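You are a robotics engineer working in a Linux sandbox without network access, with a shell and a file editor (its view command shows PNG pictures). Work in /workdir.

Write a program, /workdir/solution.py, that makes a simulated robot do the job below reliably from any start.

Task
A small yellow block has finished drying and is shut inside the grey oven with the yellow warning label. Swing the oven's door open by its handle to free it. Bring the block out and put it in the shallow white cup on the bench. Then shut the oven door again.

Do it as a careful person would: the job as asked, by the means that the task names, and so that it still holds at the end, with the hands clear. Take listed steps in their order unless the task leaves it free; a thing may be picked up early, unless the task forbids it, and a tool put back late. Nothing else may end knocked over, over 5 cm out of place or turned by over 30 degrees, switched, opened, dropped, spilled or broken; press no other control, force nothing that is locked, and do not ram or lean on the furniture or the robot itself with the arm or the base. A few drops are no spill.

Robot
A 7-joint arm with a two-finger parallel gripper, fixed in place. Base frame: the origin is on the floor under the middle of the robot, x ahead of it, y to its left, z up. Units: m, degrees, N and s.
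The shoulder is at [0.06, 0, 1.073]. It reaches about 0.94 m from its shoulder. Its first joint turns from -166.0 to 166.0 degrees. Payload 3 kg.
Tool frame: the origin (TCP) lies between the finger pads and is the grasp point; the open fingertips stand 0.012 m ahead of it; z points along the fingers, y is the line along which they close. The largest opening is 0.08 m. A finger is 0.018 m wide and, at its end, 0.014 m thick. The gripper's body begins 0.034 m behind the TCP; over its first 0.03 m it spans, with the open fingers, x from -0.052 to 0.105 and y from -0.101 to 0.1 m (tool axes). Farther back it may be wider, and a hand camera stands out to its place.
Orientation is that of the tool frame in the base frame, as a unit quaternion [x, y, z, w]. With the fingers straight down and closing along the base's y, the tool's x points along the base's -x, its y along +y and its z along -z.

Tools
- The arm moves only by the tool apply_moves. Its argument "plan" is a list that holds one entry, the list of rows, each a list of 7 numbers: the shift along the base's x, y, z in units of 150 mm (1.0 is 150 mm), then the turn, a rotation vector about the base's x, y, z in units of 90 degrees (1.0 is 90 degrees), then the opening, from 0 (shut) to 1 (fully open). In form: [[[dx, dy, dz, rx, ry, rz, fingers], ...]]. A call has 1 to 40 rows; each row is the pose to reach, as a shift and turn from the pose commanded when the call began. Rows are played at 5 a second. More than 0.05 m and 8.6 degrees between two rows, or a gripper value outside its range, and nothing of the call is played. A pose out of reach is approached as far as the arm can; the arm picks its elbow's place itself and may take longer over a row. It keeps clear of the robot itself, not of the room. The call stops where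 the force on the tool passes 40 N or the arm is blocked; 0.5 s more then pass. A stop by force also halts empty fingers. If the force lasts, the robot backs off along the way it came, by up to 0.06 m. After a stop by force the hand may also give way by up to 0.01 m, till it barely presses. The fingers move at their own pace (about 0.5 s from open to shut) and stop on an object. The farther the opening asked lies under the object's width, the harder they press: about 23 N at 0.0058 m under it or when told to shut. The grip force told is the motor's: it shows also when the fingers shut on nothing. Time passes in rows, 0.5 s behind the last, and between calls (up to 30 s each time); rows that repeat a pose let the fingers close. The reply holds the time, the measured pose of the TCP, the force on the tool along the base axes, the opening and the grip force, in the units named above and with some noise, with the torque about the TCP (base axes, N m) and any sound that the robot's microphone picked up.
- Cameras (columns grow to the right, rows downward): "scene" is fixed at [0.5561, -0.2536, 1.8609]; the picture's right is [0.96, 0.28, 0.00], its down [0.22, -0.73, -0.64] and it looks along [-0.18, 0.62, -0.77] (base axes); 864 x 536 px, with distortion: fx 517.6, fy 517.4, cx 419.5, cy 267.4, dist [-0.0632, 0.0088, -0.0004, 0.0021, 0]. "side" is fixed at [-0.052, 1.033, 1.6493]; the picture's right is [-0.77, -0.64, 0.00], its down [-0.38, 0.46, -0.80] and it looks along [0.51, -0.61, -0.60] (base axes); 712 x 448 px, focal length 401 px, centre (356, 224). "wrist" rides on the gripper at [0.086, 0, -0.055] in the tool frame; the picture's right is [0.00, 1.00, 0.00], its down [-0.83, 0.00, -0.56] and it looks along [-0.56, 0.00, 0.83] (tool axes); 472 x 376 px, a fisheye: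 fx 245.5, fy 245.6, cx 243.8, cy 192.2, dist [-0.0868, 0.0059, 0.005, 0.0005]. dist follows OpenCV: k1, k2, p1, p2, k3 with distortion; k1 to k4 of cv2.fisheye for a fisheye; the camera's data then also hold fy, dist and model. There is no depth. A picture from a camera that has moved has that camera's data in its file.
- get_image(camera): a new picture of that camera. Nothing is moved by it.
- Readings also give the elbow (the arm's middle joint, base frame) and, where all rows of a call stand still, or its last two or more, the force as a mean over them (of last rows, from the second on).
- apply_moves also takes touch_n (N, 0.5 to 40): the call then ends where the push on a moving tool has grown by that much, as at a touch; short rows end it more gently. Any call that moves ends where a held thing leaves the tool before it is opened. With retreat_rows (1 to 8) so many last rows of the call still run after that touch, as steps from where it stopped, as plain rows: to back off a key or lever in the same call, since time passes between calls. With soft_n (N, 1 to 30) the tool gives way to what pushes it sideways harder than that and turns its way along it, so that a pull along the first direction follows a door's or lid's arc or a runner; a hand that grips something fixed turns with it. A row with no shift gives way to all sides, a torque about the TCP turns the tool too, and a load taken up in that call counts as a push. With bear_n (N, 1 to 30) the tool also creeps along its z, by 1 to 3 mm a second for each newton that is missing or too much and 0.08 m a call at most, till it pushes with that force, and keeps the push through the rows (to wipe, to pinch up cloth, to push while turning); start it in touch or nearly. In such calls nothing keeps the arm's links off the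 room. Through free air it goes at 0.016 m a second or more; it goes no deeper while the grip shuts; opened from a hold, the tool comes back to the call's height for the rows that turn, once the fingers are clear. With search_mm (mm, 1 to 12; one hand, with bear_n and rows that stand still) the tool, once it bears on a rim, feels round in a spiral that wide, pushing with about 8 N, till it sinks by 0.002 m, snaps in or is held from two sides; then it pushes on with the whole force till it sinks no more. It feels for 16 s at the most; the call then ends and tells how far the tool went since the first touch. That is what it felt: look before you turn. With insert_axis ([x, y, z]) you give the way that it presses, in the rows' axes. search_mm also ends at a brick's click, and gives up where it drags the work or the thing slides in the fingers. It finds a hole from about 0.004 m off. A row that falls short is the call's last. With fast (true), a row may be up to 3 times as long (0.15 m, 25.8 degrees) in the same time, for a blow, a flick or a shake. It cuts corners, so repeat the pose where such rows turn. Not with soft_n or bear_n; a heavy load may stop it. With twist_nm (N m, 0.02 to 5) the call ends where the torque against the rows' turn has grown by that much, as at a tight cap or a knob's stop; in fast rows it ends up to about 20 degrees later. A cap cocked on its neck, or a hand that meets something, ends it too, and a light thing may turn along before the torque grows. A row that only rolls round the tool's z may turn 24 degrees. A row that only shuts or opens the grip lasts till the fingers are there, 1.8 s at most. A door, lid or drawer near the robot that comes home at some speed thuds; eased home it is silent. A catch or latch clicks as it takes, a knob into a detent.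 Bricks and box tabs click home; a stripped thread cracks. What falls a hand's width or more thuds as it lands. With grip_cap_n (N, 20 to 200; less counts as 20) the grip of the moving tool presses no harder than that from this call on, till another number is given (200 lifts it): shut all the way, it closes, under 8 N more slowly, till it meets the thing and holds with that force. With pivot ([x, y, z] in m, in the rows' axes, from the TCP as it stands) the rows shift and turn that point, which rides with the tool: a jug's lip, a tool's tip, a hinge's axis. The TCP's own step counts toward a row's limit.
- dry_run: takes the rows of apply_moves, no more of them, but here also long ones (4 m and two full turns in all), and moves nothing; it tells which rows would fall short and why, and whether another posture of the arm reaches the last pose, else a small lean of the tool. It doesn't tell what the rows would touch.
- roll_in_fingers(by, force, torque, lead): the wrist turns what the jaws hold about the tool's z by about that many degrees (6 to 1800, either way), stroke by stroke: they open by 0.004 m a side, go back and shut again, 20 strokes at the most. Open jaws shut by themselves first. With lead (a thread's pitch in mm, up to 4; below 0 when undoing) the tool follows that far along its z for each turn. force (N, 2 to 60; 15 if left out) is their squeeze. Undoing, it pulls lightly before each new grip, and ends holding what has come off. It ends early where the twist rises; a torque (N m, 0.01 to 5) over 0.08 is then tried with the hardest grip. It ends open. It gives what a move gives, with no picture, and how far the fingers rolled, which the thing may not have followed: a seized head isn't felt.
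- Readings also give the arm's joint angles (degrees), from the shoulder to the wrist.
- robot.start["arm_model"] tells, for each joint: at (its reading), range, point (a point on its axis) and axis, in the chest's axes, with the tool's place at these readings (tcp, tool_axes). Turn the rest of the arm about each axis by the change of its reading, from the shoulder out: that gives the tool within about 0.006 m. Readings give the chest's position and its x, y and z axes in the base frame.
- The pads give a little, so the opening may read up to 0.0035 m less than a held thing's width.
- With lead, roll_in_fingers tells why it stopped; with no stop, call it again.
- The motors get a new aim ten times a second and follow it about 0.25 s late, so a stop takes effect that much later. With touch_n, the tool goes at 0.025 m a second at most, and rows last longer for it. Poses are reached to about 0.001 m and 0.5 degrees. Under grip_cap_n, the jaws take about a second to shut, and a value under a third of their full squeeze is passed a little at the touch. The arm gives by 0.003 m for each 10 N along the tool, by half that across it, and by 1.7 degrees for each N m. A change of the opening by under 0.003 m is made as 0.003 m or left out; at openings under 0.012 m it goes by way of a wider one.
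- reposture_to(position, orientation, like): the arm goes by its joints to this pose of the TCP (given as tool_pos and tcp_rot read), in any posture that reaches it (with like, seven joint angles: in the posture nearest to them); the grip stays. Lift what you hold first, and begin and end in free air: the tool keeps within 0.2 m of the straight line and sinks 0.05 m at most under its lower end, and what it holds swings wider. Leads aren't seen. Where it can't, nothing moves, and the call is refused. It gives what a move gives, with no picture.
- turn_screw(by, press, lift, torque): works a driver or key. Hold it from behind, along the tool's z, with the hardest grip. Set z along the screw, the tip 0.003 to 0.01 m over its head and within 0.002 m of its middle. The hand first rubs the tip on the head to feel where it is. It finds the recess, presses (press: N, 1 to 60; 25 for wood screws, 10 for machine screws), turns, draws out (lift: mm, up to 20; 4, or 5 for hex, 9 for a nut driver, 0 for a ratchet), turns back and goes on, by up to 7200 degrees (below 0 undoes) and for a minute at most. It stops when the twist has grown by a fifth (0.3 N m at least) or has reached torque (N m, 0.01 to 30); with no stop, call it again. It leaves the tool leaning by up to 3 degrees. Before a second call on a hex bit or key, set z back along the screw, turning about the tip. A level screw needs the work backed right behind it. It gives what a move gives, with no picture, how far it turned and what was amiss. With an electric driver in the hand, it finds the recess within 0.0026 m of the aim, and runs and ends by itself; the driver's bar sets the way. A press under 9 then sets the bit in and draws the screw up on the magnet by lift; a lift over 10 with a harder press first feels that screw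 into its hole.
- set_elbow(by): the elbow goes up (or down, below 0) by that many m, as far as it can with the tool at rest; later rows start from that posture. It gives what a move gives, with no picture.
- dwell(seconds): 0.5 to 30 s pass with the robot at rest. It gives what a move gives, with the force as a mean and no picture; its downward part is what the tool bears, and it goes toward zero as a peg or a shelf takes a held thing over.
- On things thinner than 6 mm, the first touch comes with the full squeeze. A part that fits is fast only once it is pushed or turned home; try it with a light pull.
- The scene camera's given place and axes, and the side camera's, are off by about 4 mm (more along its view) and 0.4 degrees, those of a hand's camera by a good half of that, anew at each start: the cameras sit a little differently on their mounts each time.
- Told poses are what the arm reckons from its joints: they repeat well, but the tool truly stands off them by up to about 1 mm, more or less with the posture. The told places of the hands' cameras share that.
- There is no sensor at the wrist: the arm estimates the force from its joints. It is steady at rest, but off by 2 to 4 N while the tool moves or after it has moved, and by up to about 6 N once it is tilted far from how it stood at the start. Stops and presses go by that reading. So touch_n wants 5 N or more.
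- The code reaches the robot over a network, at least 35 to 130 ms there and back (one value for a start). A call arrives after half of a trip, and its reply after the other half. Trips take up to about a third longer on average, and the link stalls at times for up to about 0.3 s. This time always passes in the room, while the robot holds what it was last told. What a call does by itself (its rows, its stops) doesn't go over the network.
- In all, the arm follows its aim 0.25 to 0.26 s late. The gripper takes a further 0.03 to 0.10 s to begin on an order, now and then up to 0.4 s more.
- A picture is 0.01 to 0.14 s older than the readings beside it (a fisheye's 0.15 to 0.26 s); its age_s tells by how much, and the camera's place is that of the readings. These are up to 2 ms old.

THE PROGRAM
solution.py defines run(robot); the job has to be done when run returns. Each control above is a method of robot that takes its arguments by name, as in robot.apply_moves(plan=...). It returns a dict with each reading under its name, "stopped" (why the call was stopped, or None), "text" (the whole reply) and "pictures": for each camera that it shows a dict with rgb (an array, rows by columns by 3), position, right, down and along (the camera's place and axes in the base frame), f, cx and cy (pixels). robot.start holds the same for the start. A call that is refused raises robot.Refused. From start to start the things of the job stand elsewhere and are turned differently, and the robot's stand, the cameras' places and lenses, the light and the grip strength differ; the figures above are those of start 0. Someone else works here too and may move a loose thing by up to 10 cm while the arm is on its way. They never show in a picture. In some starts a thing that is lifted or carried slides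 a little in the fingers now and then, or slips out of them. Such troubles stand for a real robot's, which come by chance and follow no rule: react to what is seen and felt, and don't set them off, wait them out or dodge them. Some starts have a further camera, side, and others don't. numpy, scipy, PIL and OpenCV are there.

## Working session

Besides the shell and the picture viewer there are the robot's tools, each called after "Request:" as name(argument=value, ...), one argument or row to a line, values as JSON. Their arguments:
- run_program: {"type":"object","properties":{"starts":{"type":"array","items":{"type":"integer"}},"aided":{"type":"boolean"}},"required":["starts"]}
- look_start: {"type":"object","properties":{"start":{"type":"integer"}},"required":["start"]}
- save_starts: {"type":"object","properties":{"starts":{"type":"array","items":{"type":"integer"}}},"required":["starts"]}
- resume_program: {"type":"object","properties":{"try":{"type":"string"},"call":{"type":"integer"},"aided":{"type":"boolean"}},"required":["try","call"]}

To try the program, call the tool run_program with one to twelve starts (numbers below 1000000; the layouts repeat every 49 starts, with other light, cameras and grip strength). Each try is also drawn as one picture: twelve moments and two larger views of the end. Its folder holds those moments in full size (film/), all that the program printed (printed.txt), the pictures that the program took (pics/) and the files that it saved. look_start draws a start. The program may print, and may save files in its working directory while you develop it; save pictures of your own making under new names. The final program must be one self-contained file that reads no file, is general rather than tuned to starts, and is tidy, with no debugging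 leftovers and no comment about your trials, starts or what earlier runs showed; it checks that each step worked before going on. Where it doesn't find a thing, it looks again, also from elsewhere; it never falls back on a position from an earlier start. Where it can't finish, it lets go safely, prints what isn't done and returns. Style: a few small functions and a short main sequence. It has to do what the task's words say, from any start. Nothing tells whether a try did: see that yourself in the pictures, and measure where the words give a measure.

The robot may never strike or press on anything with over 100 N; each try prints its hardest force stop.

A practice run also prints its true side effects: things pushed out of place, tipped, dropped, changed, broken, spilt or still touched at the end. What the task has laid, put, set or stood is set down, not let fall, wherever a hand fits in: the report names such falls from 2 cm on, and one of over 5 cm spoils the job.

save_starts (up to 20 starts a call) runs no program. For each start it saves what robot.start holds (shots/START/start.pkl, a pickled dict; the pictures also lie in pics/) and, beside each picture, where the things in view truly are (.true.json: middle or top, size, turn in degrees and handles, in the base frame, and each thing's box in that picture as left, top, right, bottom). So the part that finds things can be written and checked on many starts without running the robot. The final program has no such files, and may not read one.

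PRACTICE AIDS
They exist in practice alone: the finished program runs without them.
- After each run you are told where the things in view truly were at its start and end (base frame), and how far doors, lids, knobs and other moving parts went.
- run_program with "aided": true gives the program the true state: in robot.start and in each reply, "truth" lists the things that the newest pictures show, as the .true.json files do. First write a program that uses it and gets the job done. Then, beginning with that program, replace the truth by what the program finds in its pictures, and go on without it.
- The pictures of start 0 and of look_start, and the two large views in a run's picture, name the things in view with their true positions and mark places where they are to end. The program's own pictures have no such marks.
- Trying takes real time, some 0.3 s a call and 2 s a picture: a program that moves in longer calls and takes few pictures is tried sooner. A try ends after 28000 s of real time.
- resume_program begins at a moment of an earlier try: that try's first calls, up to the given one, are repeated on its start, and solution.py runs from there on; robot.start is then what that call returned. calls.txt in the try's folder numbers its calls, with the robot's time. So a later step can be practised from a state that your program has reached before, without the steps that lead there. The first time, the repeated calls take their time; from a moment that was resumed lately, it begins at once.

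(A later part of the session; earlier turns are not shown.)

```bash
cd /workdir; ls; wc -l src/*.py; cat src/a_model.py
```

```text
dev
pics
runs
shots
solution.py
src
start0
  299 src/a_model.py
  204 src/b_plan.py
  214 src/c_see.py
  123 src/d_arm.py
  337 src/e_job.py
 1177 total
"""Open the drying oven, put its yellow block into the white cup and shut the oven again.

The oven is found by its yellow label. Everything else is reckoned in the oven's frame: the origin
lies on the floor under the door's hinge, x points into the oven, y toward the handle and z up.
Each move is first tried on a model of the arm and the bench, and each step is checked afterwards.
Units are m, degrees and N.
"""
import itertools
from collections import namedtuple

import cv2
import numpy as np
from scipy.optimize import least_squares
from scipy.spatial.transform import Rotation

# ---------------------------------------------------------------- sizes of the things

BENCH_Z, SHELF_Z, OVEN_FLOOR_Z, BENCH_EDGE_X = 0.80, 1.02, 0.93, -0.276
LABEL_MIDDLE, LABEL_HALF = np.array([0.0, 0.159, 1.150]), np.array([0.0, 0.055, 0.025])
RED_PARTS = np.array([[0.016, 0.212, 0.865], [0.010, 0.361, 0.865]])  # display and switch
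HANDLE_X, HANDLE_Y, HANDLE_WIDTH = -0.036, 0.380, 0.012
CUP_RADIUS, CUP_RIM_Z, CUP_FLOOR_Z = 0.0485, 0.845, 0.804
BLOCK_SIZES = [(0.050, 0.035, 0.025), (0.050, 0.025, 0.035), (0.035, 0.025, 0.050)]  # as it may lie
BLOCK_BEVEL = 0.0035
CARD_SIDE, CARD_THICKNESS = 0.13, 0.004  # the cardboard samples that lie on the bench

# Obstacles: lowest corner, highest corner and the radius by which the box is grown.
BENCH = [
    ((BENCH_EDGE_X, -3, 0), (3, 3, BENCH_Z), 0),        # bench
    ((-3, -3, 0), (3, 3, 0.62), 0),                     # all that is much lower
    ((0.016, 0.002, 0.8), (0.41, 0.028, 1.231), 0),     # oven: hinge wall
    ((0.016, 0.396, 0.8), (0.41, 0.422, 1.231), 0),     # handle wall
    ((0.016, 0.002, 1.206), (0.41, 0.422, 1.231), 0),   # roof
    ((0.016, 0.002, 0.8), (0.41, 0.422, OVEN_FLOOR_Z), 0),
    ((0.023, 0.002, 1.0), (0.41, 0.422, SHELF_Z), 0),
    ((0.008, 0.35, 0.85), (0.016, 0.372, 0.88), 0.008),  # power switch
    ((-0.115, 0.65, 0.8), (0.22, 0.85, 0.88), 0.005),   # balance and its glass case
    ((-0.02, 0.645, 0.8), (0.22, 0.855, 1.12), 0.005),
    ((-0.04, -0.7, 0.8), (0.5, -0.21, 1.35), 0),        # tester
    ((-0.08, 1.2, 0.8), (0.5, 2.0, 1.25), 0),           # parcel scale
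    ((0.18, -3, 1.231), (3, 3, 3), 0),                  # chimney and wall shelf
    ((-3, -3, 0), (-1.35, 3, 3), 0),                    # far side of the aisle
]
DOOR = [
    ((0.001, 0.0, 0.915), (0.015, 0.422, 1.231), 0),
    ((HANDLE_X, HANDLE_Y, 1.08), (0, HANDLE_Y, 1.20), HANDLE_WIDTH / 2),
]
# The robot's stand, its mast and the mast's head, reckoned from the shoulder.
STAND = ([((0, 0, -0.6), (0, 0, -0.56), 0.25), ((-0.22, 0.16, -0.4), (-0.22, 0.16, 0.42), 0.035)]
         + [((-0.195, y, 0.467), (-0.195, y, 0.467), 0.068) for y in (0.11, 0.16, 0.21)])

# ---------------------------------------------------------------- the arm's model

# For each joint: offset along x, offset along z, twist, and sign and zero of its reading.
JOINTS = [(0, 0, 0, 1, 0), (0, 0, -90, 1, 0), (0, 0.316, 90, 1, 0), (0.0825, 0, 90, -1, 0),
          (-0.0825, 0.384, -90, 1, 0), (0, 0, 90, -1, 180), (0.088, 0, 90, 1, 45)]
JOINT_SIGNS = np.array([joint[3] for joint in JOINTS])
JOINT_RANGE = np.array([(-164, 164), (-99, 99), (-164, 164), (28, 172), (-164, 164), (-33, 160),
                        (-209, 119)], float).T
SHOULDER = (0.06, 0, 0)  # from the chest
WRIST_TO_TCP, FULL_OPENING, TOOL = 0.207, 0.08, 7
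CAMERA_PLACE, CAMERA_PITCH = np.array([0.086, 0, -0.055]), 34.0
FINGERS_DOWN = np.diag([-1.0, 1.0, -1.0])

# Balls that cover the robot: x, y, z and radius in mm, in the frame of their link.
LINK_BALLS = {
    0: [(0, 0, -160, 62), (0, 0, -95, 60), (0, -30, -30, 60), (0, -75, 0, 57)],
    1: [(0, 0, 30, 60), (0, 0, 75, 57), (0, -60, 40, 57), (0, -120, 10, 58), (0, -170, 0, 58)],
    2: [(0, 0, -100, 60), (20, 10, -55, 57), (55, 40, -25, 55), (82, 60, 0, 53)],
    3: [(0, 0, 0, 55), (0, 0, 60, 53), (-40, 35, 35, 55), (-75, 70, 5, 57), (-82, 110, 0, 57)],
    4: [(0, 0, -230, 57), (0, 30, -190, 52), (0, 65, -150, 38), (0, 80, -110, 36),
        (0, 88, -65, 38), (0, 85, -5, 50), (0, 40, 0, 50)],
    5: [(0, 0, 0, 50), (45, 0, 0, 47), (88, 45, 0, 48), (88, 5, 0, 48)],
}
HAND_BALLS = (
    [(0, 0, z, 46) for z in (-180, -155, -132)] + [(x, -68, -130, 24) for x in (-15, 15)]
    + [(0, 75, -118, 14), (0, 0, -105, 33), (60, 0, -83, 12)] + [(90, y, -66, 19) for y in (-9, 9)]
    + [(0, y, z, 25) for y in range(-77, 78, 31) for z in (-88, -60)]
    + [(x, y, -43, 9) for x in (-10, 10) for y in (-93, -70, -48, -24, 0, 24, 48, 70, 93)]
    + [(-48, y, -51, 5) for y in (-12, 12)] + [(-36, 0, -66, 19)])
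FINGER_BALLS = [(x, y, z, 3) for x in (-7, 7)  # y counts from the pad's face
                for y, z in ((3, 10), (12, 10), (12, -3), (17.5, -14), (23.5, -25))]


Balls = namedtuple("Balls", "link place radius side room")
Block = namedtuple("Block", "middle yaw size floor")
Held = namedtuple("Held", "grip corners size")  # the pose that took the block; its corners in the tool
FORBIDDEN = 100.0  # the least cost of what cannot be done


def cover(load=()):
    """The robot's balls and the points of a held load, each with the room that it wants."""
    rows = [(link, *ball, 0, 10) for link, balls in LINK_BALLS.items() for ball in balls]
    rows += [(TOOL, *ball, 0, 5) for ball in HAND_BALLS]
    rows += [(TOOL, x, side * y, z, r, side, 2) for side in (-1, 1) for x, y, z, r in FINGER_BALLS]
    rows += [(TOOL, *(1000 * point), 0, 0, 2) for point in load]
    link, x, y, z, radius, side, room = np.array(rows).T
    return Balls(link.astype(int), np.c_[x, y, z] / 1000, radius / 1000, side, room / 1000)


# A path is an array of poses with these columns; DOOR_ANGLE and GAP say how the door and the
# fingers stand at that pose.
X, Y, Z, YAW, TILT, ROLL, DOOR_ANGLE, GAP = range(8)


class Trouble(Exception):
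    """A step has not worked."""


def turn(axis, degrees):
    """Rotation matrices about X, Y or Z."""
    angle = np.radians(degrees)
    i, j = (axis + 1) % 3, (axis + 2) % 3
    matrix = np.zeros(np.shape(angle) + (3, 3))
    matrix[..., axis, axis] = 1
    matrix[..., i, i] = matrix[..., j, j] = np.cos(angle)
    matrix[..., j, i], matrix[..., i, j] = np.sin(angle), -np.sin(angle)
    return matrix


def turned(matrix, vector):
    return (matrix @ np.asarray(vector, float)[..., None])[..., 0]


def columns(*values):
    return np.stack(np.broadcast_arrays(*values), -1).astype(float)


def pose_at(place, yaw, tilt, roll, door, gap):
    return columns(*np.moveaxis(place, -1, 0), yaw, tilt, roll, door, gap)


def tool_axes(pose):
    """The fingers point down, roll about themselves, tilt toward +x and turn about the vertical."""
    return (turn(Z, pose[..., YAW]) @ turn(Y, -pose[..., TILT]) @ FINGERS_DOWN
            @ turn(Z, pose[..., ROLL]))


def shifted(pose, shift):
    moved = pose.copy()
    moved[..., :3] += shift
    return moved


def backed_off(pose, distance):
    return shifted(pose, -distance * tool_axes(pose)[..., Z])


def through(corners, steps):
    """Straight legs through the corners, each with its number of steps."""
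    legs = [corners[0][..., None, :]]
    for start, end, count in zip(corners, corners[1:], steps):
        share = np.arange(1, count + 1)[:, None] / count
        legs.append(start[..., None, :] + share * (end - start)[..., None, :])
    return np.concatenate(legs, -2)


def box_distance(points, low, high, radius):
    """Distance of points (x, y and z first) from a grown box, below zero inside it."""
    over = [np.maximum(np.float32(a) - p, p - np.float32(b)) for p, a, b in zip(points, low, high)]
    outside = np.sqrt(sum(np.maximum(o, 0) ** 2 for o in over))
    return outside + np.minimum(np.maximum(np.maximum(over[0], over[1]), over[2]), 0) - radius


def bench_room(points):
    """How far points on the bench lie from its edge and from all that is fixed to it."""
    x, y = points[..., X], points[..., Y]
    return np.min([x - BENCH_EDGE_X] + [box_distance((x, y, BENCH_Z + 0.03 + 0 * x), *box)
                                        for box in BENCH[2:]], axis=0)


class Model:
    """Where the robot, the door, the cup and the block stand in the oven's frame."""

    def __init__(self, shoulder):
        self.shoulder = shoulder
        self.oven = np.zeros(3)  # x and y of the hinge, and the oven's yaw, in the base frame
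        self.bench_boxes, self.door_boxes = [], []
        self.door = 0.0
        self.cup = self.block = None
        self.balls = cover()

    def loaded(self):
        return (self.balls.radius == 0).any()

    def from_base(self, point):
        return (point - np.r_[self.oven[:2], 0]) @ turn(Z, self.oven[2])

    def to_base(self, pose):
        """Place and axes of the tool in the base frame."""
        heading = turn(Z, self.oven[2])
        return turned(heading, pose[..., :3]) + np.r_[self.oven[:2], 0], heading @ tool_axes(pose)

    def frames(self, joints):
        """Origins and axes of the seven links and of the tool."""
        place, axes = self.from_base(self.shoulder), turn(Z, -self.oven[2])
        places, all_axes = [], []
        for angle, (a, d, twist, sign, zero) in zip(np.moveaxis(joints, -1, 0), JOINTS):
            axes = axes @ turn(X, twist) @ turn(Z, 0 * angle)
            place = place + a * axes[..., X] + d * axes[..., Z]
            axes = axes @ turn(Z, sign * angle + zero)
            places.append(place)
            all_axes.append(axes)
        places.append(place + WRIST_TO_TCP * axes[..., Z])
        all_axes.append(axes @ turn(Z, 135))
        return np.stack(places, -2), np.stack(all_axes, -3)

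    def reach(self, joints, pose, rounds):
        """Move the joints to the pose by the least motion, as the arm's own control does."""
        goal = tool_axes(pose)
        for _ in range(rounds):
            places, axes = self.frames(joints)
            hinges = axes[:, :TOOL, :, Z] * JOINT_SIGNS[:, None]
            effect = np.concatenate(
                [np.cross(hinges, places[:, TOOL:] - places[:, :TOOL]), 0.3 * hinges], -1)
            error = np.c_[pose[:, :3] - places[:, TOOL],
                          0.15 * np.cross(axes[:, TOOL], goal, axis=1).sum(-1)]
            damped = effect.swapaxes(1, 2) @ effect + 1e-5 * np.eye(6)
            step = np.degrees(effect @ np.linalg.solve(damped, error[..., None]))[..., 0]
            step /= np.maximum(1, np.abs(step).max(1, keepdims=True) / 30)
            joints = np.clip(joints + step, *JOINT_RANGE)
        return joints

    def follow(self, joints, paths):
        """The joints at each pose of each path."""
        track = [joints]
        for pose in paths.swapaxes(0, 1)[1:]:
            track.append(self.reach(track[-1], pose, 3))
        return np.stack(track, 1)

    def ball_places(self, track, gap):
        places, axes = self.frames(track)
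        points = np.empty((3,) + track.shape[:-1] + self.balls.link.shape, np.float32)
        for link in set(self.balls.link):
            part = self.balls.link == link
            spots = axes[..., link, :, :] @ self.balls.place[part].T + places[..., link, :, None]
            if link == TOOL:
                spots += axes[..., TOOL, :, Y, None] * (np.asarray(gap)[..., None, None] / 2
                                                        * self.balls.side[part])
            points[..., part] = np.moveaxis(spots, -2, 0)
        return points

    def room(self, points, door):
        """The distance of points (x, y and z first) from the door and from all that is fixed."""
        x, y, z = points
        stand = [(self.from_base(self.shoulder + low), self.from_base(self.shoulder + high), radius)
                 for low, high, radius in STAND]
        angle = np.radians(door, dtype=np.float32)[..., None]
        on_door = (x * np.cos(angle) + y * np.sin(angle), y * np.cos(angle) - x * np.sin(angle), z)
        free = np.ones_like(x)
        for where, boxes in ((points, self.bench_boxes + stand), (on_door, self.door_boxes)):
            for box in boxes:
                np.minimum(free, box_distance(where, *box), out=free)
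        return free

    def clearance(self, track, door, gap):
        """The free room round each ball at each posture of a track."""
        x, y, z = points = self.ball_places(track, gap)
        free = self.room(points, door)
        if self.cup is not None:
            off_wall = np.hypot(x - self.cup[X], y - self.cup[Y]) - CUP_RADIUS
            free = np.minimum(free, np.hypot(off_wall, np.maximum(z - CUP_RIM_Z + 0.003, 0)) - 0.003)
        if self.block is not None:
            body = (self.balls.side == 0) & (self.balls.radius > 0)
            local = np.moveaxis(points[..., body], 0, -1) - self.block.middle
            local = np.moveaxis(local @ turn(Z, self.block.yaw), -1, 0)
            free[..., body] = np.minimum(
                free[..., body], box_distance(local, -self.block.size / 2, self.block.size / 2, 0))
        far = (self.balls.link >= 5) & (self.balls.side == 0)
        for ball in np.flatnonzero(self.balls.link <= 2):
            apart = np.sqrt(((points[..., far] - points[..., ball, None]) ** 2).sum(0))
            free[..., far] = np.minimum(free[..., far], apart - self.balls.radius[ball] - 0.02)
        return free - self.balls.radius

    def risk(self, track, door, gap):
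        """A cost for each track, which is FORBIDDEN or more if the track cannot be driven."""
        room = self.clearance(track, door, gap).min(-2) / self.balls.room - 0.5
        to_stops = np.minimum(track - JOINT_RANGE[0], JOINT_RANGE[1] - track).min(-2) / 6 - 1
        margins = np.concatenate([room, to_stops], -1)
        fault = np.maximum(-margins, 0).max(-1)
        near = np.exp(-np.maximum(margins, 0))
        return near.max(-1) + 0.3 * near.sum(-1) + (fault > 0) * (FORBIDDEN + 10 * fault)

    def path_cost(self, joints, paths):
        track = self.follow(joints, paths)
        places, axes = self.frames(track)
        miss = (np.abs(places[..., TOOL, :] - paths[..., :3]).max((1, 2))
                + 0.1 * np.abs(axes[..., TOOL, :, :] - tool_axes(paths)).max((1, 2, 3)))
        jerks = np.abs(np.diff(track, axis=1, prepend=track[:, :1])).max(2)
        cost = ((jerks / 25) ** 4).sum(1) + (miss > 0.002) * (10 * FORBIDDEN + 1000 * miss)
        reached = miss <= 0.002
        cost[reached] += self.risk(track[reached], paths[reached, :, DOOR_ANGLE],
                                   paths[reached, :, GAP])
        return cost

    def can_follow(self, joints, path):
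        return self.path_cost(self.reach(joints[None], path[:1], 4), path[None])[0] < FORBIDDEN
```

```bash
cd /workdir; cat src/b_plan.py
```

```text
# ---------------------------------------------------------------- planning

CARD_SKEW = 12.0
RANDOM = np.random.default_rng(0)
USUAL_POSTURES = np.array([(-60, -60, -70, 50, -150, -10, -190), (60, 50, 70, 150, 150, 130, 100)])

# A task has free numbers within bounds; draw(numbers) gives paths and what is disliked about them.
Task = namedtuple("Task", "name bounds draw")
Plan = namedtuple("Plan", "path joints numbers cost")


def evolve(judge, people, spread, rounds, brood=160):
    """Breed rows toward the least cost; judge(rows) gives the rows, put right, and their costs."""
    people, costs = judge(people)
    for share in np.geomspace(0.25, 0.02, rounds):
        best = np.argsort(costs)[:max(4, int(100 * share))]
        parents = people[RANDOM.choice(best, brood)]
        changed = RANDOM.random(parents.shape) < 0.6
        young, young_costs = judge(parents + share * spread * changed * RANDOM.normal(size=parents.shape))
        people, costs = np.r_[people[best], young], np.r_[costs[best], young_costs]
    return people[costs.argmin()], costs.min()


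def plan(model, task, joints, rounds=16, tries=3):
    """The best path for a task and the posture to begin it in, or None if there is none."""
    low, high = np.array(task.bounds, float).T

    def judge(rows):
        numbers = np.clip(rows[:, 7:], low, high)
        paths, dislike = task.draw(*numbers.T)
        starts = model.reach(rows[:, :7], paths[:, 0], 12)
        detour = np.linalg.norm(starts - joints, axis=1) / 400
        leaning_back = (np.minimum(starts[:, 1] + 35, 0) / 30) ** 2
        return np.c_[starts, numbers], model.path_cost(starts, paths) + dislike + detour + leaning_back

    for _ in range(tries):
        numbers = RANDOM.uniform(low, high, (1200, len(low)))
        postures = RANDOM.uniform(*USUAL_POSTURES, (len(numbers), 7))
        reach_out = model.to_base(task.draw(*numbers.T)[0][:, 0])[0] - model.shoulder
        postures[:, 0] += np.degrees(np.arctan2(reach_out[:, Y], reach_out[:, X]))
        postures[::4] = joints
        best, cost = evolve(judge, np.c_[postures, numbers], np.r_[[120] * 7, high - low], rounds)
        if cost < FORBIDDEN:
            return Plan(task.draw(*best[7:, None])[0][0], best[:7], best[7:], cost)
    return None


def plan_transfer(model, start, end, gap):
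    """Postures that lead from one posture to another, clear of everything."""
    def judge(rows):
        rows = np.clip(rows, *np.tile(JOINT_RANGE, 2))
        ends = [np.broadcast_to(q, rows[:, :7].shape) for q in (start, end)]
        track = through([ends[0], rows[:, :7], rows[:, 7:], ends[1]], [12, 12, 12])
        room = model.clearance(track, model.door, gap) - 0.02
        fault = np.maximum(-(room - allowed).min((1, 2)), 0)
        near = np.exp(-np.maximum(room, -0.02).min(2) / 0.015).mean(1)
        steps = np.diff(track, axis=1)
        length = np.sqrt(36 * (steps ** 2).sum((1, 2))) / 200
        tcp = model.frames(track)[0][..., TOOL, :]
        stride = np.linalg.norm(np.diff(tcp, axis=1), axis=2).max(1)
        over_floor = model.loaded() * np.maximum(BENCH_EDGE_X + 0.12 - tcp[..., X], 0).mean(1) / 0.03
        return rows, (3 * near + length + (stride / 0.06) ** 4 + over_floor
                      + (fault > 0) * FORBIDDEN * (1 + 10 * fault))

    allowed = np.minimum(model.clearance(np.array([start, end]), model.door, gap).min(0) - 0.023, 0)
    straight = np.r_[(2 * start + end) / 3, (start + 2 * end) / 3]
    for spread in (25, 45, 70, 70, 90):
        rows = straight + RANDOM.normal(size=(400, 14)) * RANDOM.uniform(0, spread, (400, 1))
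        rows[0] = straight
        best, cost = evolve(judge, rows, np.full(14, 3 * spread), 10, brood=100)
        if cost < FORBIDDEN:
            return [start, best[:7], best[7:], end]
    raise Trouble("there is no clear way for the arm")


def look_task(model, target, distances, headings, slopes):
    """Aim the wrist camera at a target, from within ranges of distance, heading and downward slope."""
    def draw(flip, distance, heading, slope, pitch, aside):
        sight = turned(turn(Z, heading) @ turn(Y, slope), [1, 0, 0])
        upright = flip > 0
        pose = pose_at(target - distance[:, None] * sight, heading + aside,
                       90 - slope + np.where(upright, pitch, -pitch), 180 * upright, model.door, FULL_OPENING)
        pose = shifted(pose, -turned(tool_axes(pose), CAMERA_PLACE))
        dislike = (2 * (distance - distances[0]) / np.ptp(distances) + (aside / 40) ** 2
                   + ((pitch - CAMERA_PITCH) / 50) ** 2
                   + sum(((v - np.mean(r)) / np.ptp(r)) ** 2 for v, r in ((heading, headings), (slope, slopes))))
        line = target - np.linspace(0.05, distance, 16).T[..., None] * sight[:, None]
        hidden = np.maximum(0.02 - model.room(np.moveaxis(line, -1, 0), model.door).min(1), 0)
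        return pose[:, None], dislike + (hidden > 0) * (FORBIDDEN + 1000 * hidden)
    pitches = (8, 16) if model.loaded() else (8, 40)
    return Task("a place to look from", [(-1, 1), distances, headings, slopes, pitches, (-20, 20)], draw)


def door_task(start, ends):
    """Take the handle with the door at start, swing it to an angle within ends, and back off."""
    def draw(end, height, *attitude):
        share = np.linspace(0, 1, 17)
        blend = np.array([(1 - share) ** 2, 2 * share * (1 - share), share ** 2])
        tilt, askew = np.array(attitude[:3]).T @ blend, np.array(attitude[3:]).T @ blend
        angle = start + (end - start)[:, None] * share
        bar = turned(turn(Z, angle), columns(HANDLE_X, HANDLE_Y, height[:, None]))
        arc = pose_at(bar, angle + askew, tilt, 0, angle, 0.04)
        paths = np.concatenate([backed_off(arc[:, :1], 0.07), backed_off(arc[:, :1], 0.03), arc,
                                backed_off(arc[:, -1:], 0.03), backed_off(arc[:, -1:], 0.07)], 1)
        twisting = np.ptp(tilt, axis=1) ** 2 + np.ptp(askew, axis=1) ** 2
        return paths, (max(ends) - end) / 25 + twisting / 60 ** 2 + ((askew / 45) ** 2).mean(1)
    return Task("swing the door", [ends, (1.11, 1.178)] + [(15, 80)] * 3 + [(-55, 55)] * 3, draw)


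def pick_task(model, block):
    """Come from outside, stand ready, straddle the block, lift it a little and go out again."""
    def draw(side, tilt, roll, rise, height):
        side = np.round(side)
        across = np.where(side % 2, block.size[X], block.size[Y])
        yaw = block.yaw + 90 * side
        grip = pose_at(block.middle + columns(0, 0, block.size[Z] / 2 - height), yaw, tilt, 180 * np.round(roll),
                       model.door, np.minimum(across + 0.034, FULL_OPENING))
        way = turned(turn(Z, yaw) @ turn(Y, rise), [-1, 0, 0])
        outside = shifted(grip, 0.11 * way)
        paths = through([outside, shifted(grip, 0.055 * way), grip, shifted(grip, [0, 0, 0.01]), outside], [1, 2, 1, 3])
        return paths, 1.5 * (side % 2) + (tilt / 40) ** 2 + ((height - 0.006) / 0.006) ** 2 + (90 - rise) / 90
    return Task("take the block", [(-2.5, 2.5), (0, 60), (-0.49, 1.49), (8, 90), (0.002, 0.012)], draw)


def put_task(model, held, places, floor):
    """Lower the held block till it is just over a floor, within ranges of x and y."""
    def draw(x, y, yaw, lean):
        pose = pose_at(np.zeros(3), yaw, held.grip[TILT] + lean, held.grip[ROLL], model.door, held.grip[GAP])
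        points = held.corners @ tool_axes(pose).swapaxes(1, 2)
        spot = columns(x, y, floor + 0.003)
        pose = shifted(pose, spot - np.c_[points.mean(1)[:, :2], points[..., Z].min(1)])
        dislike = (lean / 8) ** 2
        if floor == BENCH_Z:
            room = np.minimum(bench_room(spot), np.hypot(*(spot - model.cup).T[:2]) - CUP_RADIUS)
            dislike = dislike + (np.maximum(0.14 - room, 0) / 0.04) ** 2
        return through([shifted(pose, [0, 0, 0.1]), pose], [5]), dislike
    return Task("set the block down", [*places, (-180, 180), (-15, 15)], draw)


def fingertip(pose):
    """From the TCP to the lowest point of the fingertips; of a level edge, to its middle."""
    axes = tool_axes(pose)
    sides = np.sign(np.round(-axes[..., Z, :2], 9))
    return turned(axes, columns(0.009 * sides[..., X], (pose[..., GAP] / 2 + 0.014) * sides[..., Y], 0.012))


def card_tip(pose):
    """From the TCP to the far, lower corner of the card in the fingers."""
    return turned(tool_axes(pose), held_card(CARD_SIDE, 0))


def held_card(ahead, up):
    """A point of the card, which is pinched askew near one corner, in the tool's frame."""
    return turned(turn(Y, CARD_SKEW), columns(up - 0.011, 0, ahead - 0.005))


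CARD_OUTLINE = [held_card(*point) for point in itertools.product(np.linspace(0, CARD_SIDE, 5), repeat=2)
                if {0, CARD_SIDE} & set(point)]


def stroke_task(model, block, tip, tilts, gaps):
    """Bring a tip over the block, lower it onto the block and draw it toward the oven's mouth."""
    way = np.array([0.065, np.clip(block.middle[Y], 0.17, 0.25), block.middle[Z]]) - block.middle
    way[X] = min(way[X], 0)

    def draw(yaw, tilt, roll, gap, along, across, share):
        pose = pose_at(np.zeros(3), yaw, tilt, roll, model.door, gap)
        offset = turned(turn(Z, block.yaw), columns(along, across, 0) * block.size + [0, 0, block.size[Z] / 2])
        press = shifted(pose, block.middle + offset - tip(pose))
        end = shifted(press, share[:, None] * way)
        over_press, over_end = shifted(press, [0, 0, 0.006]), shifted(end, [0, 0, 0.006])
        outside = shifted(over_end, columns(-0.03 - over_end[:, X] - tip(pose)[:, X], 0, 0))
        dislike = (3 * (1 - share) + (np.minimum(offset[:, X] - 0.003, 0) / 0.009) ** 2
                   + (along / 0.35) ** 2 + (across / 0.3) ** 2)
        return through([outside, over_end, over_press, press, end], [3, 3, 1, 3]), dislike
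    bounds = [(-45, 45), tilts, (150, 210), gaps, (-0.3, 0.3), (-0.25, 0.25), (0.3, 1)]
    return Task("draw the block forward", bounds, draw)


def slide_task(model, card, goal):
    """Feel for the top of a card, go behind it and push it along x with the fingertips."""
    forward = np.sign(goal - card[X])
    behind = card[X] - forward * (placed(CARD, [0, 0, card[2]])[:, X].max() + 0.015)
    ahead = goal - forward * CARD_SIDE / 2
    spots = columns([card[X]] * 3 + [behind] * 2 + [ahead] * 2, card[Y],
                    BENCH_Z + CARD_THICKNESS + np.array([0.07, 0.004, 0.01, 0.01, 0, 0, 0.07]))

    def draw(tilt, roll):
        pose = pose_at(np.zeros(3), 90 + 90 * forward, tilt, 180 * np.round(roll), model.door, 0.06)
        return np.stack([shifted(pose, spot - fingertip(pose)) for spot in spots], 1), (tilt / 30) ** 2
    return Task("slide the card", [(3, 25), (-0.49, 1.49)], draw)


def pinch_task(model, card):
    """Pinch a card that stands out over the bench's edge, with the hand level, and lift it."""
    def draw(side):
        side = np.where(side > 0, 1, -1)
        pose = pose_at(np.zeros(3), card[2] - side * CARD_SKEW, 90, 90 * side, model.door, 0.03)
        middle = np.r_[card[:2], BENCH_Z + CARD_THICKNESS / 2]
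        pose = shifted(pose, middle - turned(tool_axes(pose), held_card(CARD_SIDE / 2, CARD_SIDE / 2)))
        return through([backed_off(pose, 0.06), pose, shifted(pose, [0, 0, 0.06])], [2, 1]), 0.0 * side
    return Task("take the card", [(-1, 1)], draw)
```

```bash
cd /workdir; cat src/c_see.py
```

```text
# ---------------------------------------------------------------- seeing

LABEL_COLOUR, BLOCK_COLOUR = (34, 65, 0.52), (28, 60, 0.50)  # least and most hue, least saturation
CARD_COLOUR, BENCH_COLOUR = (20, 42, 0.44), np.array([1.11, 1.0, 0.82])
COMPASS = turn(Z, np.arange(0, 360, 15))[:, :2, X].T
SIGNS = np.array(list(itertools.product((-1, 1), repeat=3)))
LABEL = LABEL_MIDDLE + SIGNS[:4] * LABEL_HALF
CARD = SIGNS[::2] * [CARD_SIDE / 2, CARD_SIDE / 2, 0] + [0, 0, BENCH_Z + CARD_THICKNESS]


def unit(vectors):
    return vectors / np.linalg.norm(vectors, axis=-1, keepdims=True)


def placed(points, frame):
    """Points of a frame, given by its x, y and yaw, in the frame in which that one stands."""
    return points @ turn(Z, frame[2]).T + np.r_[frame[:2], 0]


class View:
    """A picture, with its camera's place and axes reckoned in the given frame."""

    def __init__(self, picture, frame, tint=1.0):
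        heading = turn(Z, frame[2])
        self.rgb = np.asarray(picture["rgb"], np.float32) * np.float32(tint)
        self.eye = (picture["position"] - np.r_[frame[:2], 0]) @ heading
        self.axes = np.array([picture["right"], picture["down"], picture["along"]]) @ heading
        self.focal = np.array([picture["f"], picture.get("fy", picture["f"])])
        self.centre = np.array([picture["cx"], picture["cy"]])
        self.fisheye = picture.get("model") == "fisheye"
        self.lens = np.array(picture.get("dist", np.zeros(5)), float)

    def bent(self, flat):
        """What the lens makes of the points of a pinhole picture."""
        k, (x, y) = self.lens, np.moveaxis(flat, -1, 0)
        square = x * x + y * y + 1e-12
        if self.fisheye:
            angle = np.arctan(np.sqrt(square))
            return flat * (angle * np.polyval([*k[::-1], 1], angle ** 2) / np.sqrt(square))[..., None]
        return (flat * np.polyval([k[4], k[1], k[0], 1], square)[..., None] + columns(
            2 * k[2] * x * y + k[3] * (square + 2 * x * x), k[2] * (square + 2 * y * y) + 2 * k[3] * x * y))

    def sample(self, image, points):
        """The image's values at a grid of points, and zero where they are out of sight."""
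        local = (points - self.eye) @ self.axes.T
        pixels = self.bent(local[..., :2] / np.maximum(local[..., 2:], 1e-6)) * self.focal + self.centre
        pixels[unit(local)[..., 2] < 0.5] = -9
        return cv2.remap(image, pixels.astype(np.float32), None, cv2.INTER_LINEAR)

    def rays(self, pixels):
        bent = (pixels - self.centre) / self.focal
        flat = bent
        for _ in range(40):
            flat = flat + bent - self.bent(flat)
        return unit(np.c_[flat, np.ones(len(flat))] @ self.axes)

    def patches(self, colour):
        """The patches of a colour."""
        fine = cv2.resize(cv2.GaussianBlur(self.rgb, (0, 0), 0.7), None, fx=3, fy=3)
        hue, saturation, value = cv2.split(cv2.cvtColor(fine, cv2.COLOR_RGB2HSV))
        mask = (hue > colour[0]) & (hue < colour[1]) & (saturation > colour[2]) & (value > 8)
        mask = cv2.morphologyEx(mask.astype(np.uint8), cv2.MORPH_OPEN, np.ones((5, 5)))
        outlines = cv2.findContours(mask, cv2.RETR_EXTERNAL, cv2.CHAIN_APPROX_NONE)[0]
        return [Patch(self, self.rays((outline[::2, 0] - 1) / 3)) for outline in outlines
                if cv2.contourArea(outline) > 400]


class Patch:
    """A patch of colour, known by the rays to its outline."""

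    def __init__(self, view, rays):
        self.view, self.sight = view, unit(rays.mean(0))
        self.across = np.linalg.svd(self.sight[None])[2][1:]
        self.outline = self.flat(rays)
        self.extent = (self.outline @ COMPASS).max(0)
        self.radius = self.extent.max()
        self.tolerance = 0.7 + 0.04 * self.radius  # in pixels

    def flat(self, offsets):
        """Pixels in a picture that is taken straight toward the patch."""
        return self.view.focal[0] * offsets @ self.across.T / np.maximum(offsets @ self.sight, 1e-3)[:, None]

    def place(self, height):
        """Where the patch lies, if it lies at that height."""
        return self.view.eye + self.sight * max((height - self.view.eye[Z]) / self.sight[Z], 0)

    def overhang(self, corners):
        """By how many pixels a body with these corners stands out over the patch on each side."""
        return (self.flat(corners - self.view.eye) @ COMPASS).max(0) - self.extent

    def misfit(self, corners):
        """By how many pixels each point of the outline lies outside a body with these corners."""
        seen = self.flat(corners - self.view.eye)
        hull = seen[cv2.convexHull(seen.astype(np.float32), returnPoints=False)[:, 0]]
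        outward = unit(np.roll(hull, -1, 0) - hull) @ [[0, -1], [1, 0]]
        return (self.outline @ outward.T - (hull * outward).sum(1)).max(1)


def fit(patches, corners, frame):
    """The x, y and yaw near frame at which a body best fills the patches, and the misfit left."""
    def misfits(numbers):
        body, halo = placed(corners, numbers), numbers[3]
        return np.concatenate([np.r_[patch.misfit(body) - halo, patch.overhang(body) + halo] for patch in patches]
                              + [[halo - 1] * 4])
    found = least_squares(misfits, [*frame, 1], x_scale=[0.001, 0.001, 1, 1], loss="soft_l1", f_scale=0.5, max_nfev=25)
    return found.x[:3], np.abs(found.fun).mean() / np.mean([patch.tolerance for patch in patches])


def match(patch, corners, yaws):
    """Fit a body to a patch, beginning with the best of these yaws. A good misfit is below 1."""
    middle = corners.mean(0)
    frames = [np.r_[(patch.place(middle[Z]) - turn(Z, yaw) @ middle)[:2], yaw] for yaw in yaws]
    errors = [np.abs(patch.overhang(placed(corners, frame))).mean() for frame in frames]
    if min(errors) > 5 * patch.tolerance:
        return frames[0], np.inf
    return fit([patch], corners, frames[np.argmin(errors)])


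def block_corners(size, floor):
    """The corners of the block, with its rounded edges taken as bevels."""
    halves = np.array(size) / 2 - BLOCK_BEVEL * (1 - np.eye(3))
    return (SIGNS[:, None] * halves).reshape(-1, 3) + [0, 0, floor + size[Z] / 2]


def bench_tint(view, spot):
    """The gains that would give the bench near a spot its own colour in this picture."""
    strip = columns(*np.meshgrid(np.linspace(-0.25, -0.05, 20), spot[Y] + np.linspace(-0.2, 0.2, 40)), BENCH_Z)
    colours = view.sample(view.rgb, strip).reshape(-1, 3)
    colours = colours[colours[:, 1] > 30]
    return BENCH_COLOUR / np.median(colours / colours[:, 1:2], axis=0) if len(colours) > 50 else 1.0


def spot_oven(views):
    """The oven's frame, from a yellow label that has the red display and switch below it."""
    around = columns(0, *np.mgrid[-0.02:0.021:0.005, -0.02:0.021:0.005]).reshape(-1, 3)
    found = []
    for view in views:
        redness = (view.rgb[..., 0] - view.rgb[..., 1:].max(2)) / (view.rgb[..., 0] + 10)
        for patch in view.patches(LABEL_COLOUR):
            x, y, _ = patch.place(LABEL_MIDDLE[Z])
            if 0.3 < np.hypot(x, y) < 1.4:
                frame, misfit = match(patch, LABEL, np.degrees(np.arctan2(y, x)) + np.arange(-60, 61, 10))
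                red = view.sample(redness, placed(RED_PARTS[:, None] + around, frame)).max(1)
                if misfit < 0.6 and red.min() > 0.5:
                    found.append((misfit - red.min(), frame))
    return min(found, key=lambda find: find[0])[1] if found else None


def spot_door(view):
    """The door's angle and the patch of its label, or None."""
    angles = np.arange(-6, 115, 0.2)
    found = []
    for patch in view.patches(LABEL_COLOUR):
        errors = [np.abs(patch.overhang(placed(LABEL, [0, 0, angle]))).mean() for angle in angles]
        if min(errors) < 0.5 * patch.radius and patch.radius > 20:
            found.append((min(errors), angles[np.argmin(errors)], patch))
    return min(found, key=lambda find: find[0])[1:] if found else None


def roundness(view, grid, pitch):
    """For each point of a level grid, how well the picture's edges round it follow the cup's rim."""
    shade = view.sample(np.log(view.rgb.mean(2) + 10), grid)
    seen = cv2.erode((shade > 3).astype(np.uint8), np.ones((5, 5)))
    shade = cv2.GaussianBlur(shade, (0, 0), 0.002 / pitch)
    slope = (cv2.Sobel(shade, -1, 1, 0) + 1j * cv2.Sobel(shade, -1, 0, 1)) * seen / (8 * pitch)
    edges = slope ** 2 / (np.abs(slope) ** 2 + 15 ** 2)
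    span = pitch * np.arange(-int(0.056 / pitch), int(0.056 / pitch) + 1)
    offset = span + 1j * span[:, None]
    band = np.exp(-((np.abs(offset) - CUP_RADIUS) / 0.002) ** 2)
    ring = band / band.sum() * np.exp(2j * np.angle(offset))
    return sum(cv2.filter2D(part(edges).astype(np.float32), -1, part(ring), borderType=cv2.BORDER_CONSTANT)
               for part in (np.real, np.imag))


def spot_cup(view, middle, reach):
    """The middle of the cup's rim, if it is seen on the bench within reach of a place."""
    pitch, least = (0.001, 0.46) if reach < 0.2 else (0.002, 0.58)
    span = np.arange(-reach - 0.06, reach + 0.06, pitch)
    grid = columns(*np.meshgrid(middle[X] + span[np.abs(span) < 0.4], middle[Y] + span), CUP_RIM_Z)
    score = roundness(view, grid, pitch) * (bench_room(grid) > 0.025)
    return grid.reshape(-1, 3)[score.argmax()] if score.max() > least else None


def floor_under(patch, cup):
    """The height of the shelf, the cup's floor or the bench, whichever a patch lies on."""
    x, y, _ = patch.place(SHELF_Z + 0.0125)
    if 0.01 < x < 0.42 and 0.02 < y < 0.41 and patch.view.eye[X] < x:
        return SHELF_Z
    place = patch.place(BENCH_Z + 0.0125)
    if np.hypot(*(place - cup)[:2]) < CUP_RADIUS:
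        return CUP_FLOOR_Z
    return BENCH_Z if bench_room(place) > -0.01 else None


def spot_block(view, cup):
    found = []
    for patch in view.patches(BLOCK_COLOUR):
        floor = floor_under(patch, cup)
        for rank, size in enumerate(BLOCK_SIZES if floor else []):
            (x, y, yaw), misfit = match(patch, block_corners(size, floor), range(0, 180, 10))
            if misfit < (2 if floor == CUP_FLOOR_Z else 1):
                block = Block(np.array([x, y, floor + size[Z] / 2]), yaw, np.array(size), floor)
                found.append((misfit + 0.2 * (rank > 0), block))
    return min(found, key=lambda find: find[0])[1] if found else None


def spot_card(view, near):
    """The x, y and yaw of the cardboard sample nearest to a place."""
    found = [match(patch, CARD, range(-45, 45, 10)) for patch in view.patches(CARD_COLOUR)]
    cards = [np.r_[x, y, (yaw + 45) % 90 - 45] for (x, y, yaw), misfit in found
             if misfit < 1 and np.hypot(x - near[X], y - near[Y]) < 0.15]
    return min(cards, key=lambda card: np.hypot(*(card[:2] - near[:2])), default=None)
```

```bash
cd /workdir; cat src/d_arm.py; cat dev/spy2.py; cat dev/ed.py
```

```text
# ---------------------------------------------------------------- moving

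class Arm:
    """The robot, driven by poses in the oven's frame."""

    def __init__(self, robot):
        self.robot = robot
        self.model = Model(np.add(robot.start["chest position"], SHOULDER))
        self.cameras = list(robot.start["pictures"])
        self.tint = 1.0
        self.gap, self.held = FULL_OPENING, None
        self.note(robot.start)

    def note(self, reply):
        self.joints = np.array(reply["joint angles"], float)
        self.width, self.stopped = reply["gripper_width"], reply.get("stopped")
        self.force = reply["ft_force"] @ turn(Z, self.model.oven[2])
        self.aim = np.array(reply["tool_pos"]), Rotation.from_quat(reply["tcp_rot"])
        self.place = self.model.from_base(self.aim[0])

    def play(self, aims, bearing=False, **options):
        """Play one row for each aim. A hand that bears on something stands off its aim a little."""
        place, axes = self.aim
        rows = [[*(p - place) / 0.15, *(a * axes.inv()).as_rotvec(degrees=True) / 90,
                 self.gap / FULL_OPENING] for p, a in aims]
        self.note(self.robot.apply_moves(plan=[np.array(rows).tolist()], **options))
        if bearing and not self.stopped:
            self.aim = aims[-1]

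    def steer(self, places, all_axes, stride, **options):
        """Go through places and axes of the base frame in straight legs; tell whether it ended there."""
        aims = [self.aim]
        for place, axes in zip(places, all_axes):
            last_place, last_axes = aims[-1]
            swing = (Rotation.from_matrix(axes) * last_axes.inv()).as_rotvec()
            count = int(max(np.linalg.norm(place - last_place) / stride, np.linalg.norm(swing) / 0.1)) + 1
            aims += [(last_place + share * (place - last_place), Rotation.from_rotvec(share * swing) * last_axes)
                     for share in np.arange(1, count + 1) / count]
        for first in range(1, len(aims), 40):
            self.play(aims[first:first + 40], **options)
            if self.stopped:
                return False
        return True

    def go(self, path, stride=0.02, **options):
        if not self.steer(*self.model.to_base(np.atleast_2d(path)), stride, **options):
            raise Trouble(f"the arm was stopped on its way: {self.stopped}")

    def nudge(self, shift, stride=0.01, **options):
        place, axes = self.aim
        return self.steer([place + turn(Z, self.model.oven[2]) @ shift], [axes.as_matrix()], stride, **options)

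    def feel(self, shift, force=6):
        """Move gently by a shift till something is touched; tell whether it was."""
        return not self.nudge(shift, 0.002, touch_n=force)

    def back_off(self, distance):
        self.nudge(-distance * self.aim[1].as_matrix()[:, Z] @ turn(Z, self.model.oven[2]))

    def set_gap(self, gap, **options):
        self.gap = gap
        self.play([self.aim] * 3, **options)

    def hold(self, held):
        self.held, self.model.block, self.model.balls = held, None, cover(held.corners)

    def release(self, gap):
        if gap != self.gap:
            self.set_gap(gap)
        self.held, self.model.balls = None, cover()

    def step_to(self, posture):
        """Go to a posture close by: by the joints or, if that is refused, in a straight line."""
        places, axes = self.model.frames(posture)
        place, axes = placed(places[TOOL], self.model.oven), turn(Z, self.model.oven[2]) @ axes[TOOL]
        try:
            self.note(self.robot.reposture_to(position=place.tolist(), like=posture.tolist(),
                                              orientation=Rotation.from_matrix(axes).as_quat().tolist()))
        except self.robot.Refused:
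            self.steer([place], [axes], 0.025)
        if self.stopped:
            raise Trouble(f"the arm was stopped on its way: {self.stopped}")

    def transfer(self, joints):
        """Go to a posture through free air, in short steps; plan anew if the elbow strays."""
        for leeway in (15, 15, 20, np.inf):
            corners = plan_transfer(self.model, self.joints, joints, max(self.gap, self.width))
            steps = [int(np.abs(b - a).max() / 35) + 1 for a, b in zip(corners, corners[1:])]
            for posture in through(corners, steps)[1:-1]:
                self.step_to(posture)
                if np.abs(self.joints - posture).max() > leeway:
                    break
            else:
                break
        self.step_to(joints)

    def begin(self, task, best=None):
        """Bring the arm to the beginning of a task's path, and return that path."""
        for _ in range(3):
            best = best or plan(self.model, task, self.joints)
            if best is None:
                raise Trouble(f"there is no clear way to {task.name}")
            if self.gap > 0 and best.path[0, GAP] != self.gap:
                self.set_gap(best.path[0, GAP])
            self.transfer(best.joints)
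            if self.model.can_follow(self.joints, best.path):
                return best.path
            best = None
        raise Trouble(f"the arm does not take a posture to {task.name}")

    def view(self, camera="wrist"):
        picture = self.robot.get_image(camera=camera)["pictures"][camera]
        return View(picture, self.model.oven, self.tint if camera == "wrist" else 1.0)

    def look(self, target, distances, headings, slopes):
        """A view of a target from the wrist, if there is a place to take it from."""
        task = look_task(self.model, np.asarray(target), distances, headings, slopes)
        best = plan(self.model, task, self.joints, rounds=10, tries=2)
        if best:
            self.begin(task, best)
        return self.view()



# ---- practice only
import pickle, time, traceback, sys
np.set_printoptions(precision=3, suppress=True, linewidth=200)
_T = open('trace.txt', 'w')
def trace(*a): print(*a, file=_T, flush=True)
class Spy:
    def __init__(s, r):
        s.r = r; s.start = r.start; s.Refused = r.Refused; s.log = []; s.keep('start', {}, r.start); s.fmax = 0
    def keep(s, name, k, o):
        o = dict(o)
        if o.get('pictures'): o['pictures'] = {c: {a: b for a, b in p.items() if a != 'rgb'} for c, p in o['pictures'].items()}
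        s.log.append((name, k, o, time.process_time()))
    def __getattr__(s, name):
        def f(**k):
            try: o = getattr(s.r, name)(**k)
            except s.Refused as e:
                trace('  REFUSED', len(s.log), name, str(e)[:200]); s.log.append((name, k, {'refused': str(e)}, time.process_time())); raise
            s.keep(name, k, o)
            if 'ft_force' in o: s.fmax = max(s.fmax, np.linalg.norm(o['ft_force']))
            if o.get('stopped'): trace('  STOP', len(s.log) - 1, name, k.get('touch_n'), o['stopped'][:110], o['ft_force'], o['gripper_width'])
            return o
        return f
def _wrap(name, show):
    g = globals(); f = g[name]
    def w(*a, **k):
        t = time.process_time()
        try: r = f(*a, **k)
        except Trouble as e: trace(len(SPY.log) - 1, name, 'TROUBLE', e); raise
        trace(len(SPY.log) - 1, name, show(r, a), '%.1fs' % (time.process_time() - t)); return r
    g[name] = w
def _f(a):
    f = SPY.fmax; SPY.fmax = 0; return 'Fmax %.0f' % f
_wrap('plan', lambda r, a: (a[1].name, r and (round(r.cost, 1), r.numbers.round(3).tolist(), r.joints.round().astype(int).tolist())))
_wrap('spot_block', lambda r, a: r and (r.middle, round(r.yaw), r.size))
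_wrap('spot_cup', lambda r, a: r)
_wrap('spot_card', lambda r, a: r)
_wrap('spot_door', lambda r, a: r and (round(r[0], 1), fit([r[1]], LABEL, [0, 0, r[0]]), 'believed %.1f' % ARM.model.door))
_wrap('find_oven', lambda r, a: a[0].model.oven)
for _n in ('pull_handle', 'stroke', 'take_block', 'put_block', 'slide_card', 'rake_with_card'): _wrap(_n, lambda r, a: (_f(a), a[0].width))
_run, _Arm = run, Arm
class Arm(_Arm):
    def __init__(s, r):
        global ARM
        ARM = s; super().__init__(r)
def run(robot):
    global SPY
    SPY = Spy(robot)
    try: globals().get('experiment', _run)(SPY)
    finally:
        pickle.dump(SPY.log, open('log.pkl', 'wb')); trace('cpu %.0f' % time.process_time(), 'calls', len(SPY.log))
def edit(f,*pairs):
    f='/workdir/src/'+f;s=open(f).read()
    for a,b in pairs:
        assert a in s,(f,a)
        s=s.replace(a,b)
    open(f,'w').write(s)
def swap(f,start,end,new):
    f='/workdir/src/'+f;s=open(f).read();a=s.index(start);b=s.index(end,a+1) if end else len(s)
    open(f,'w').write(s[:a]+new+s[b:])
```

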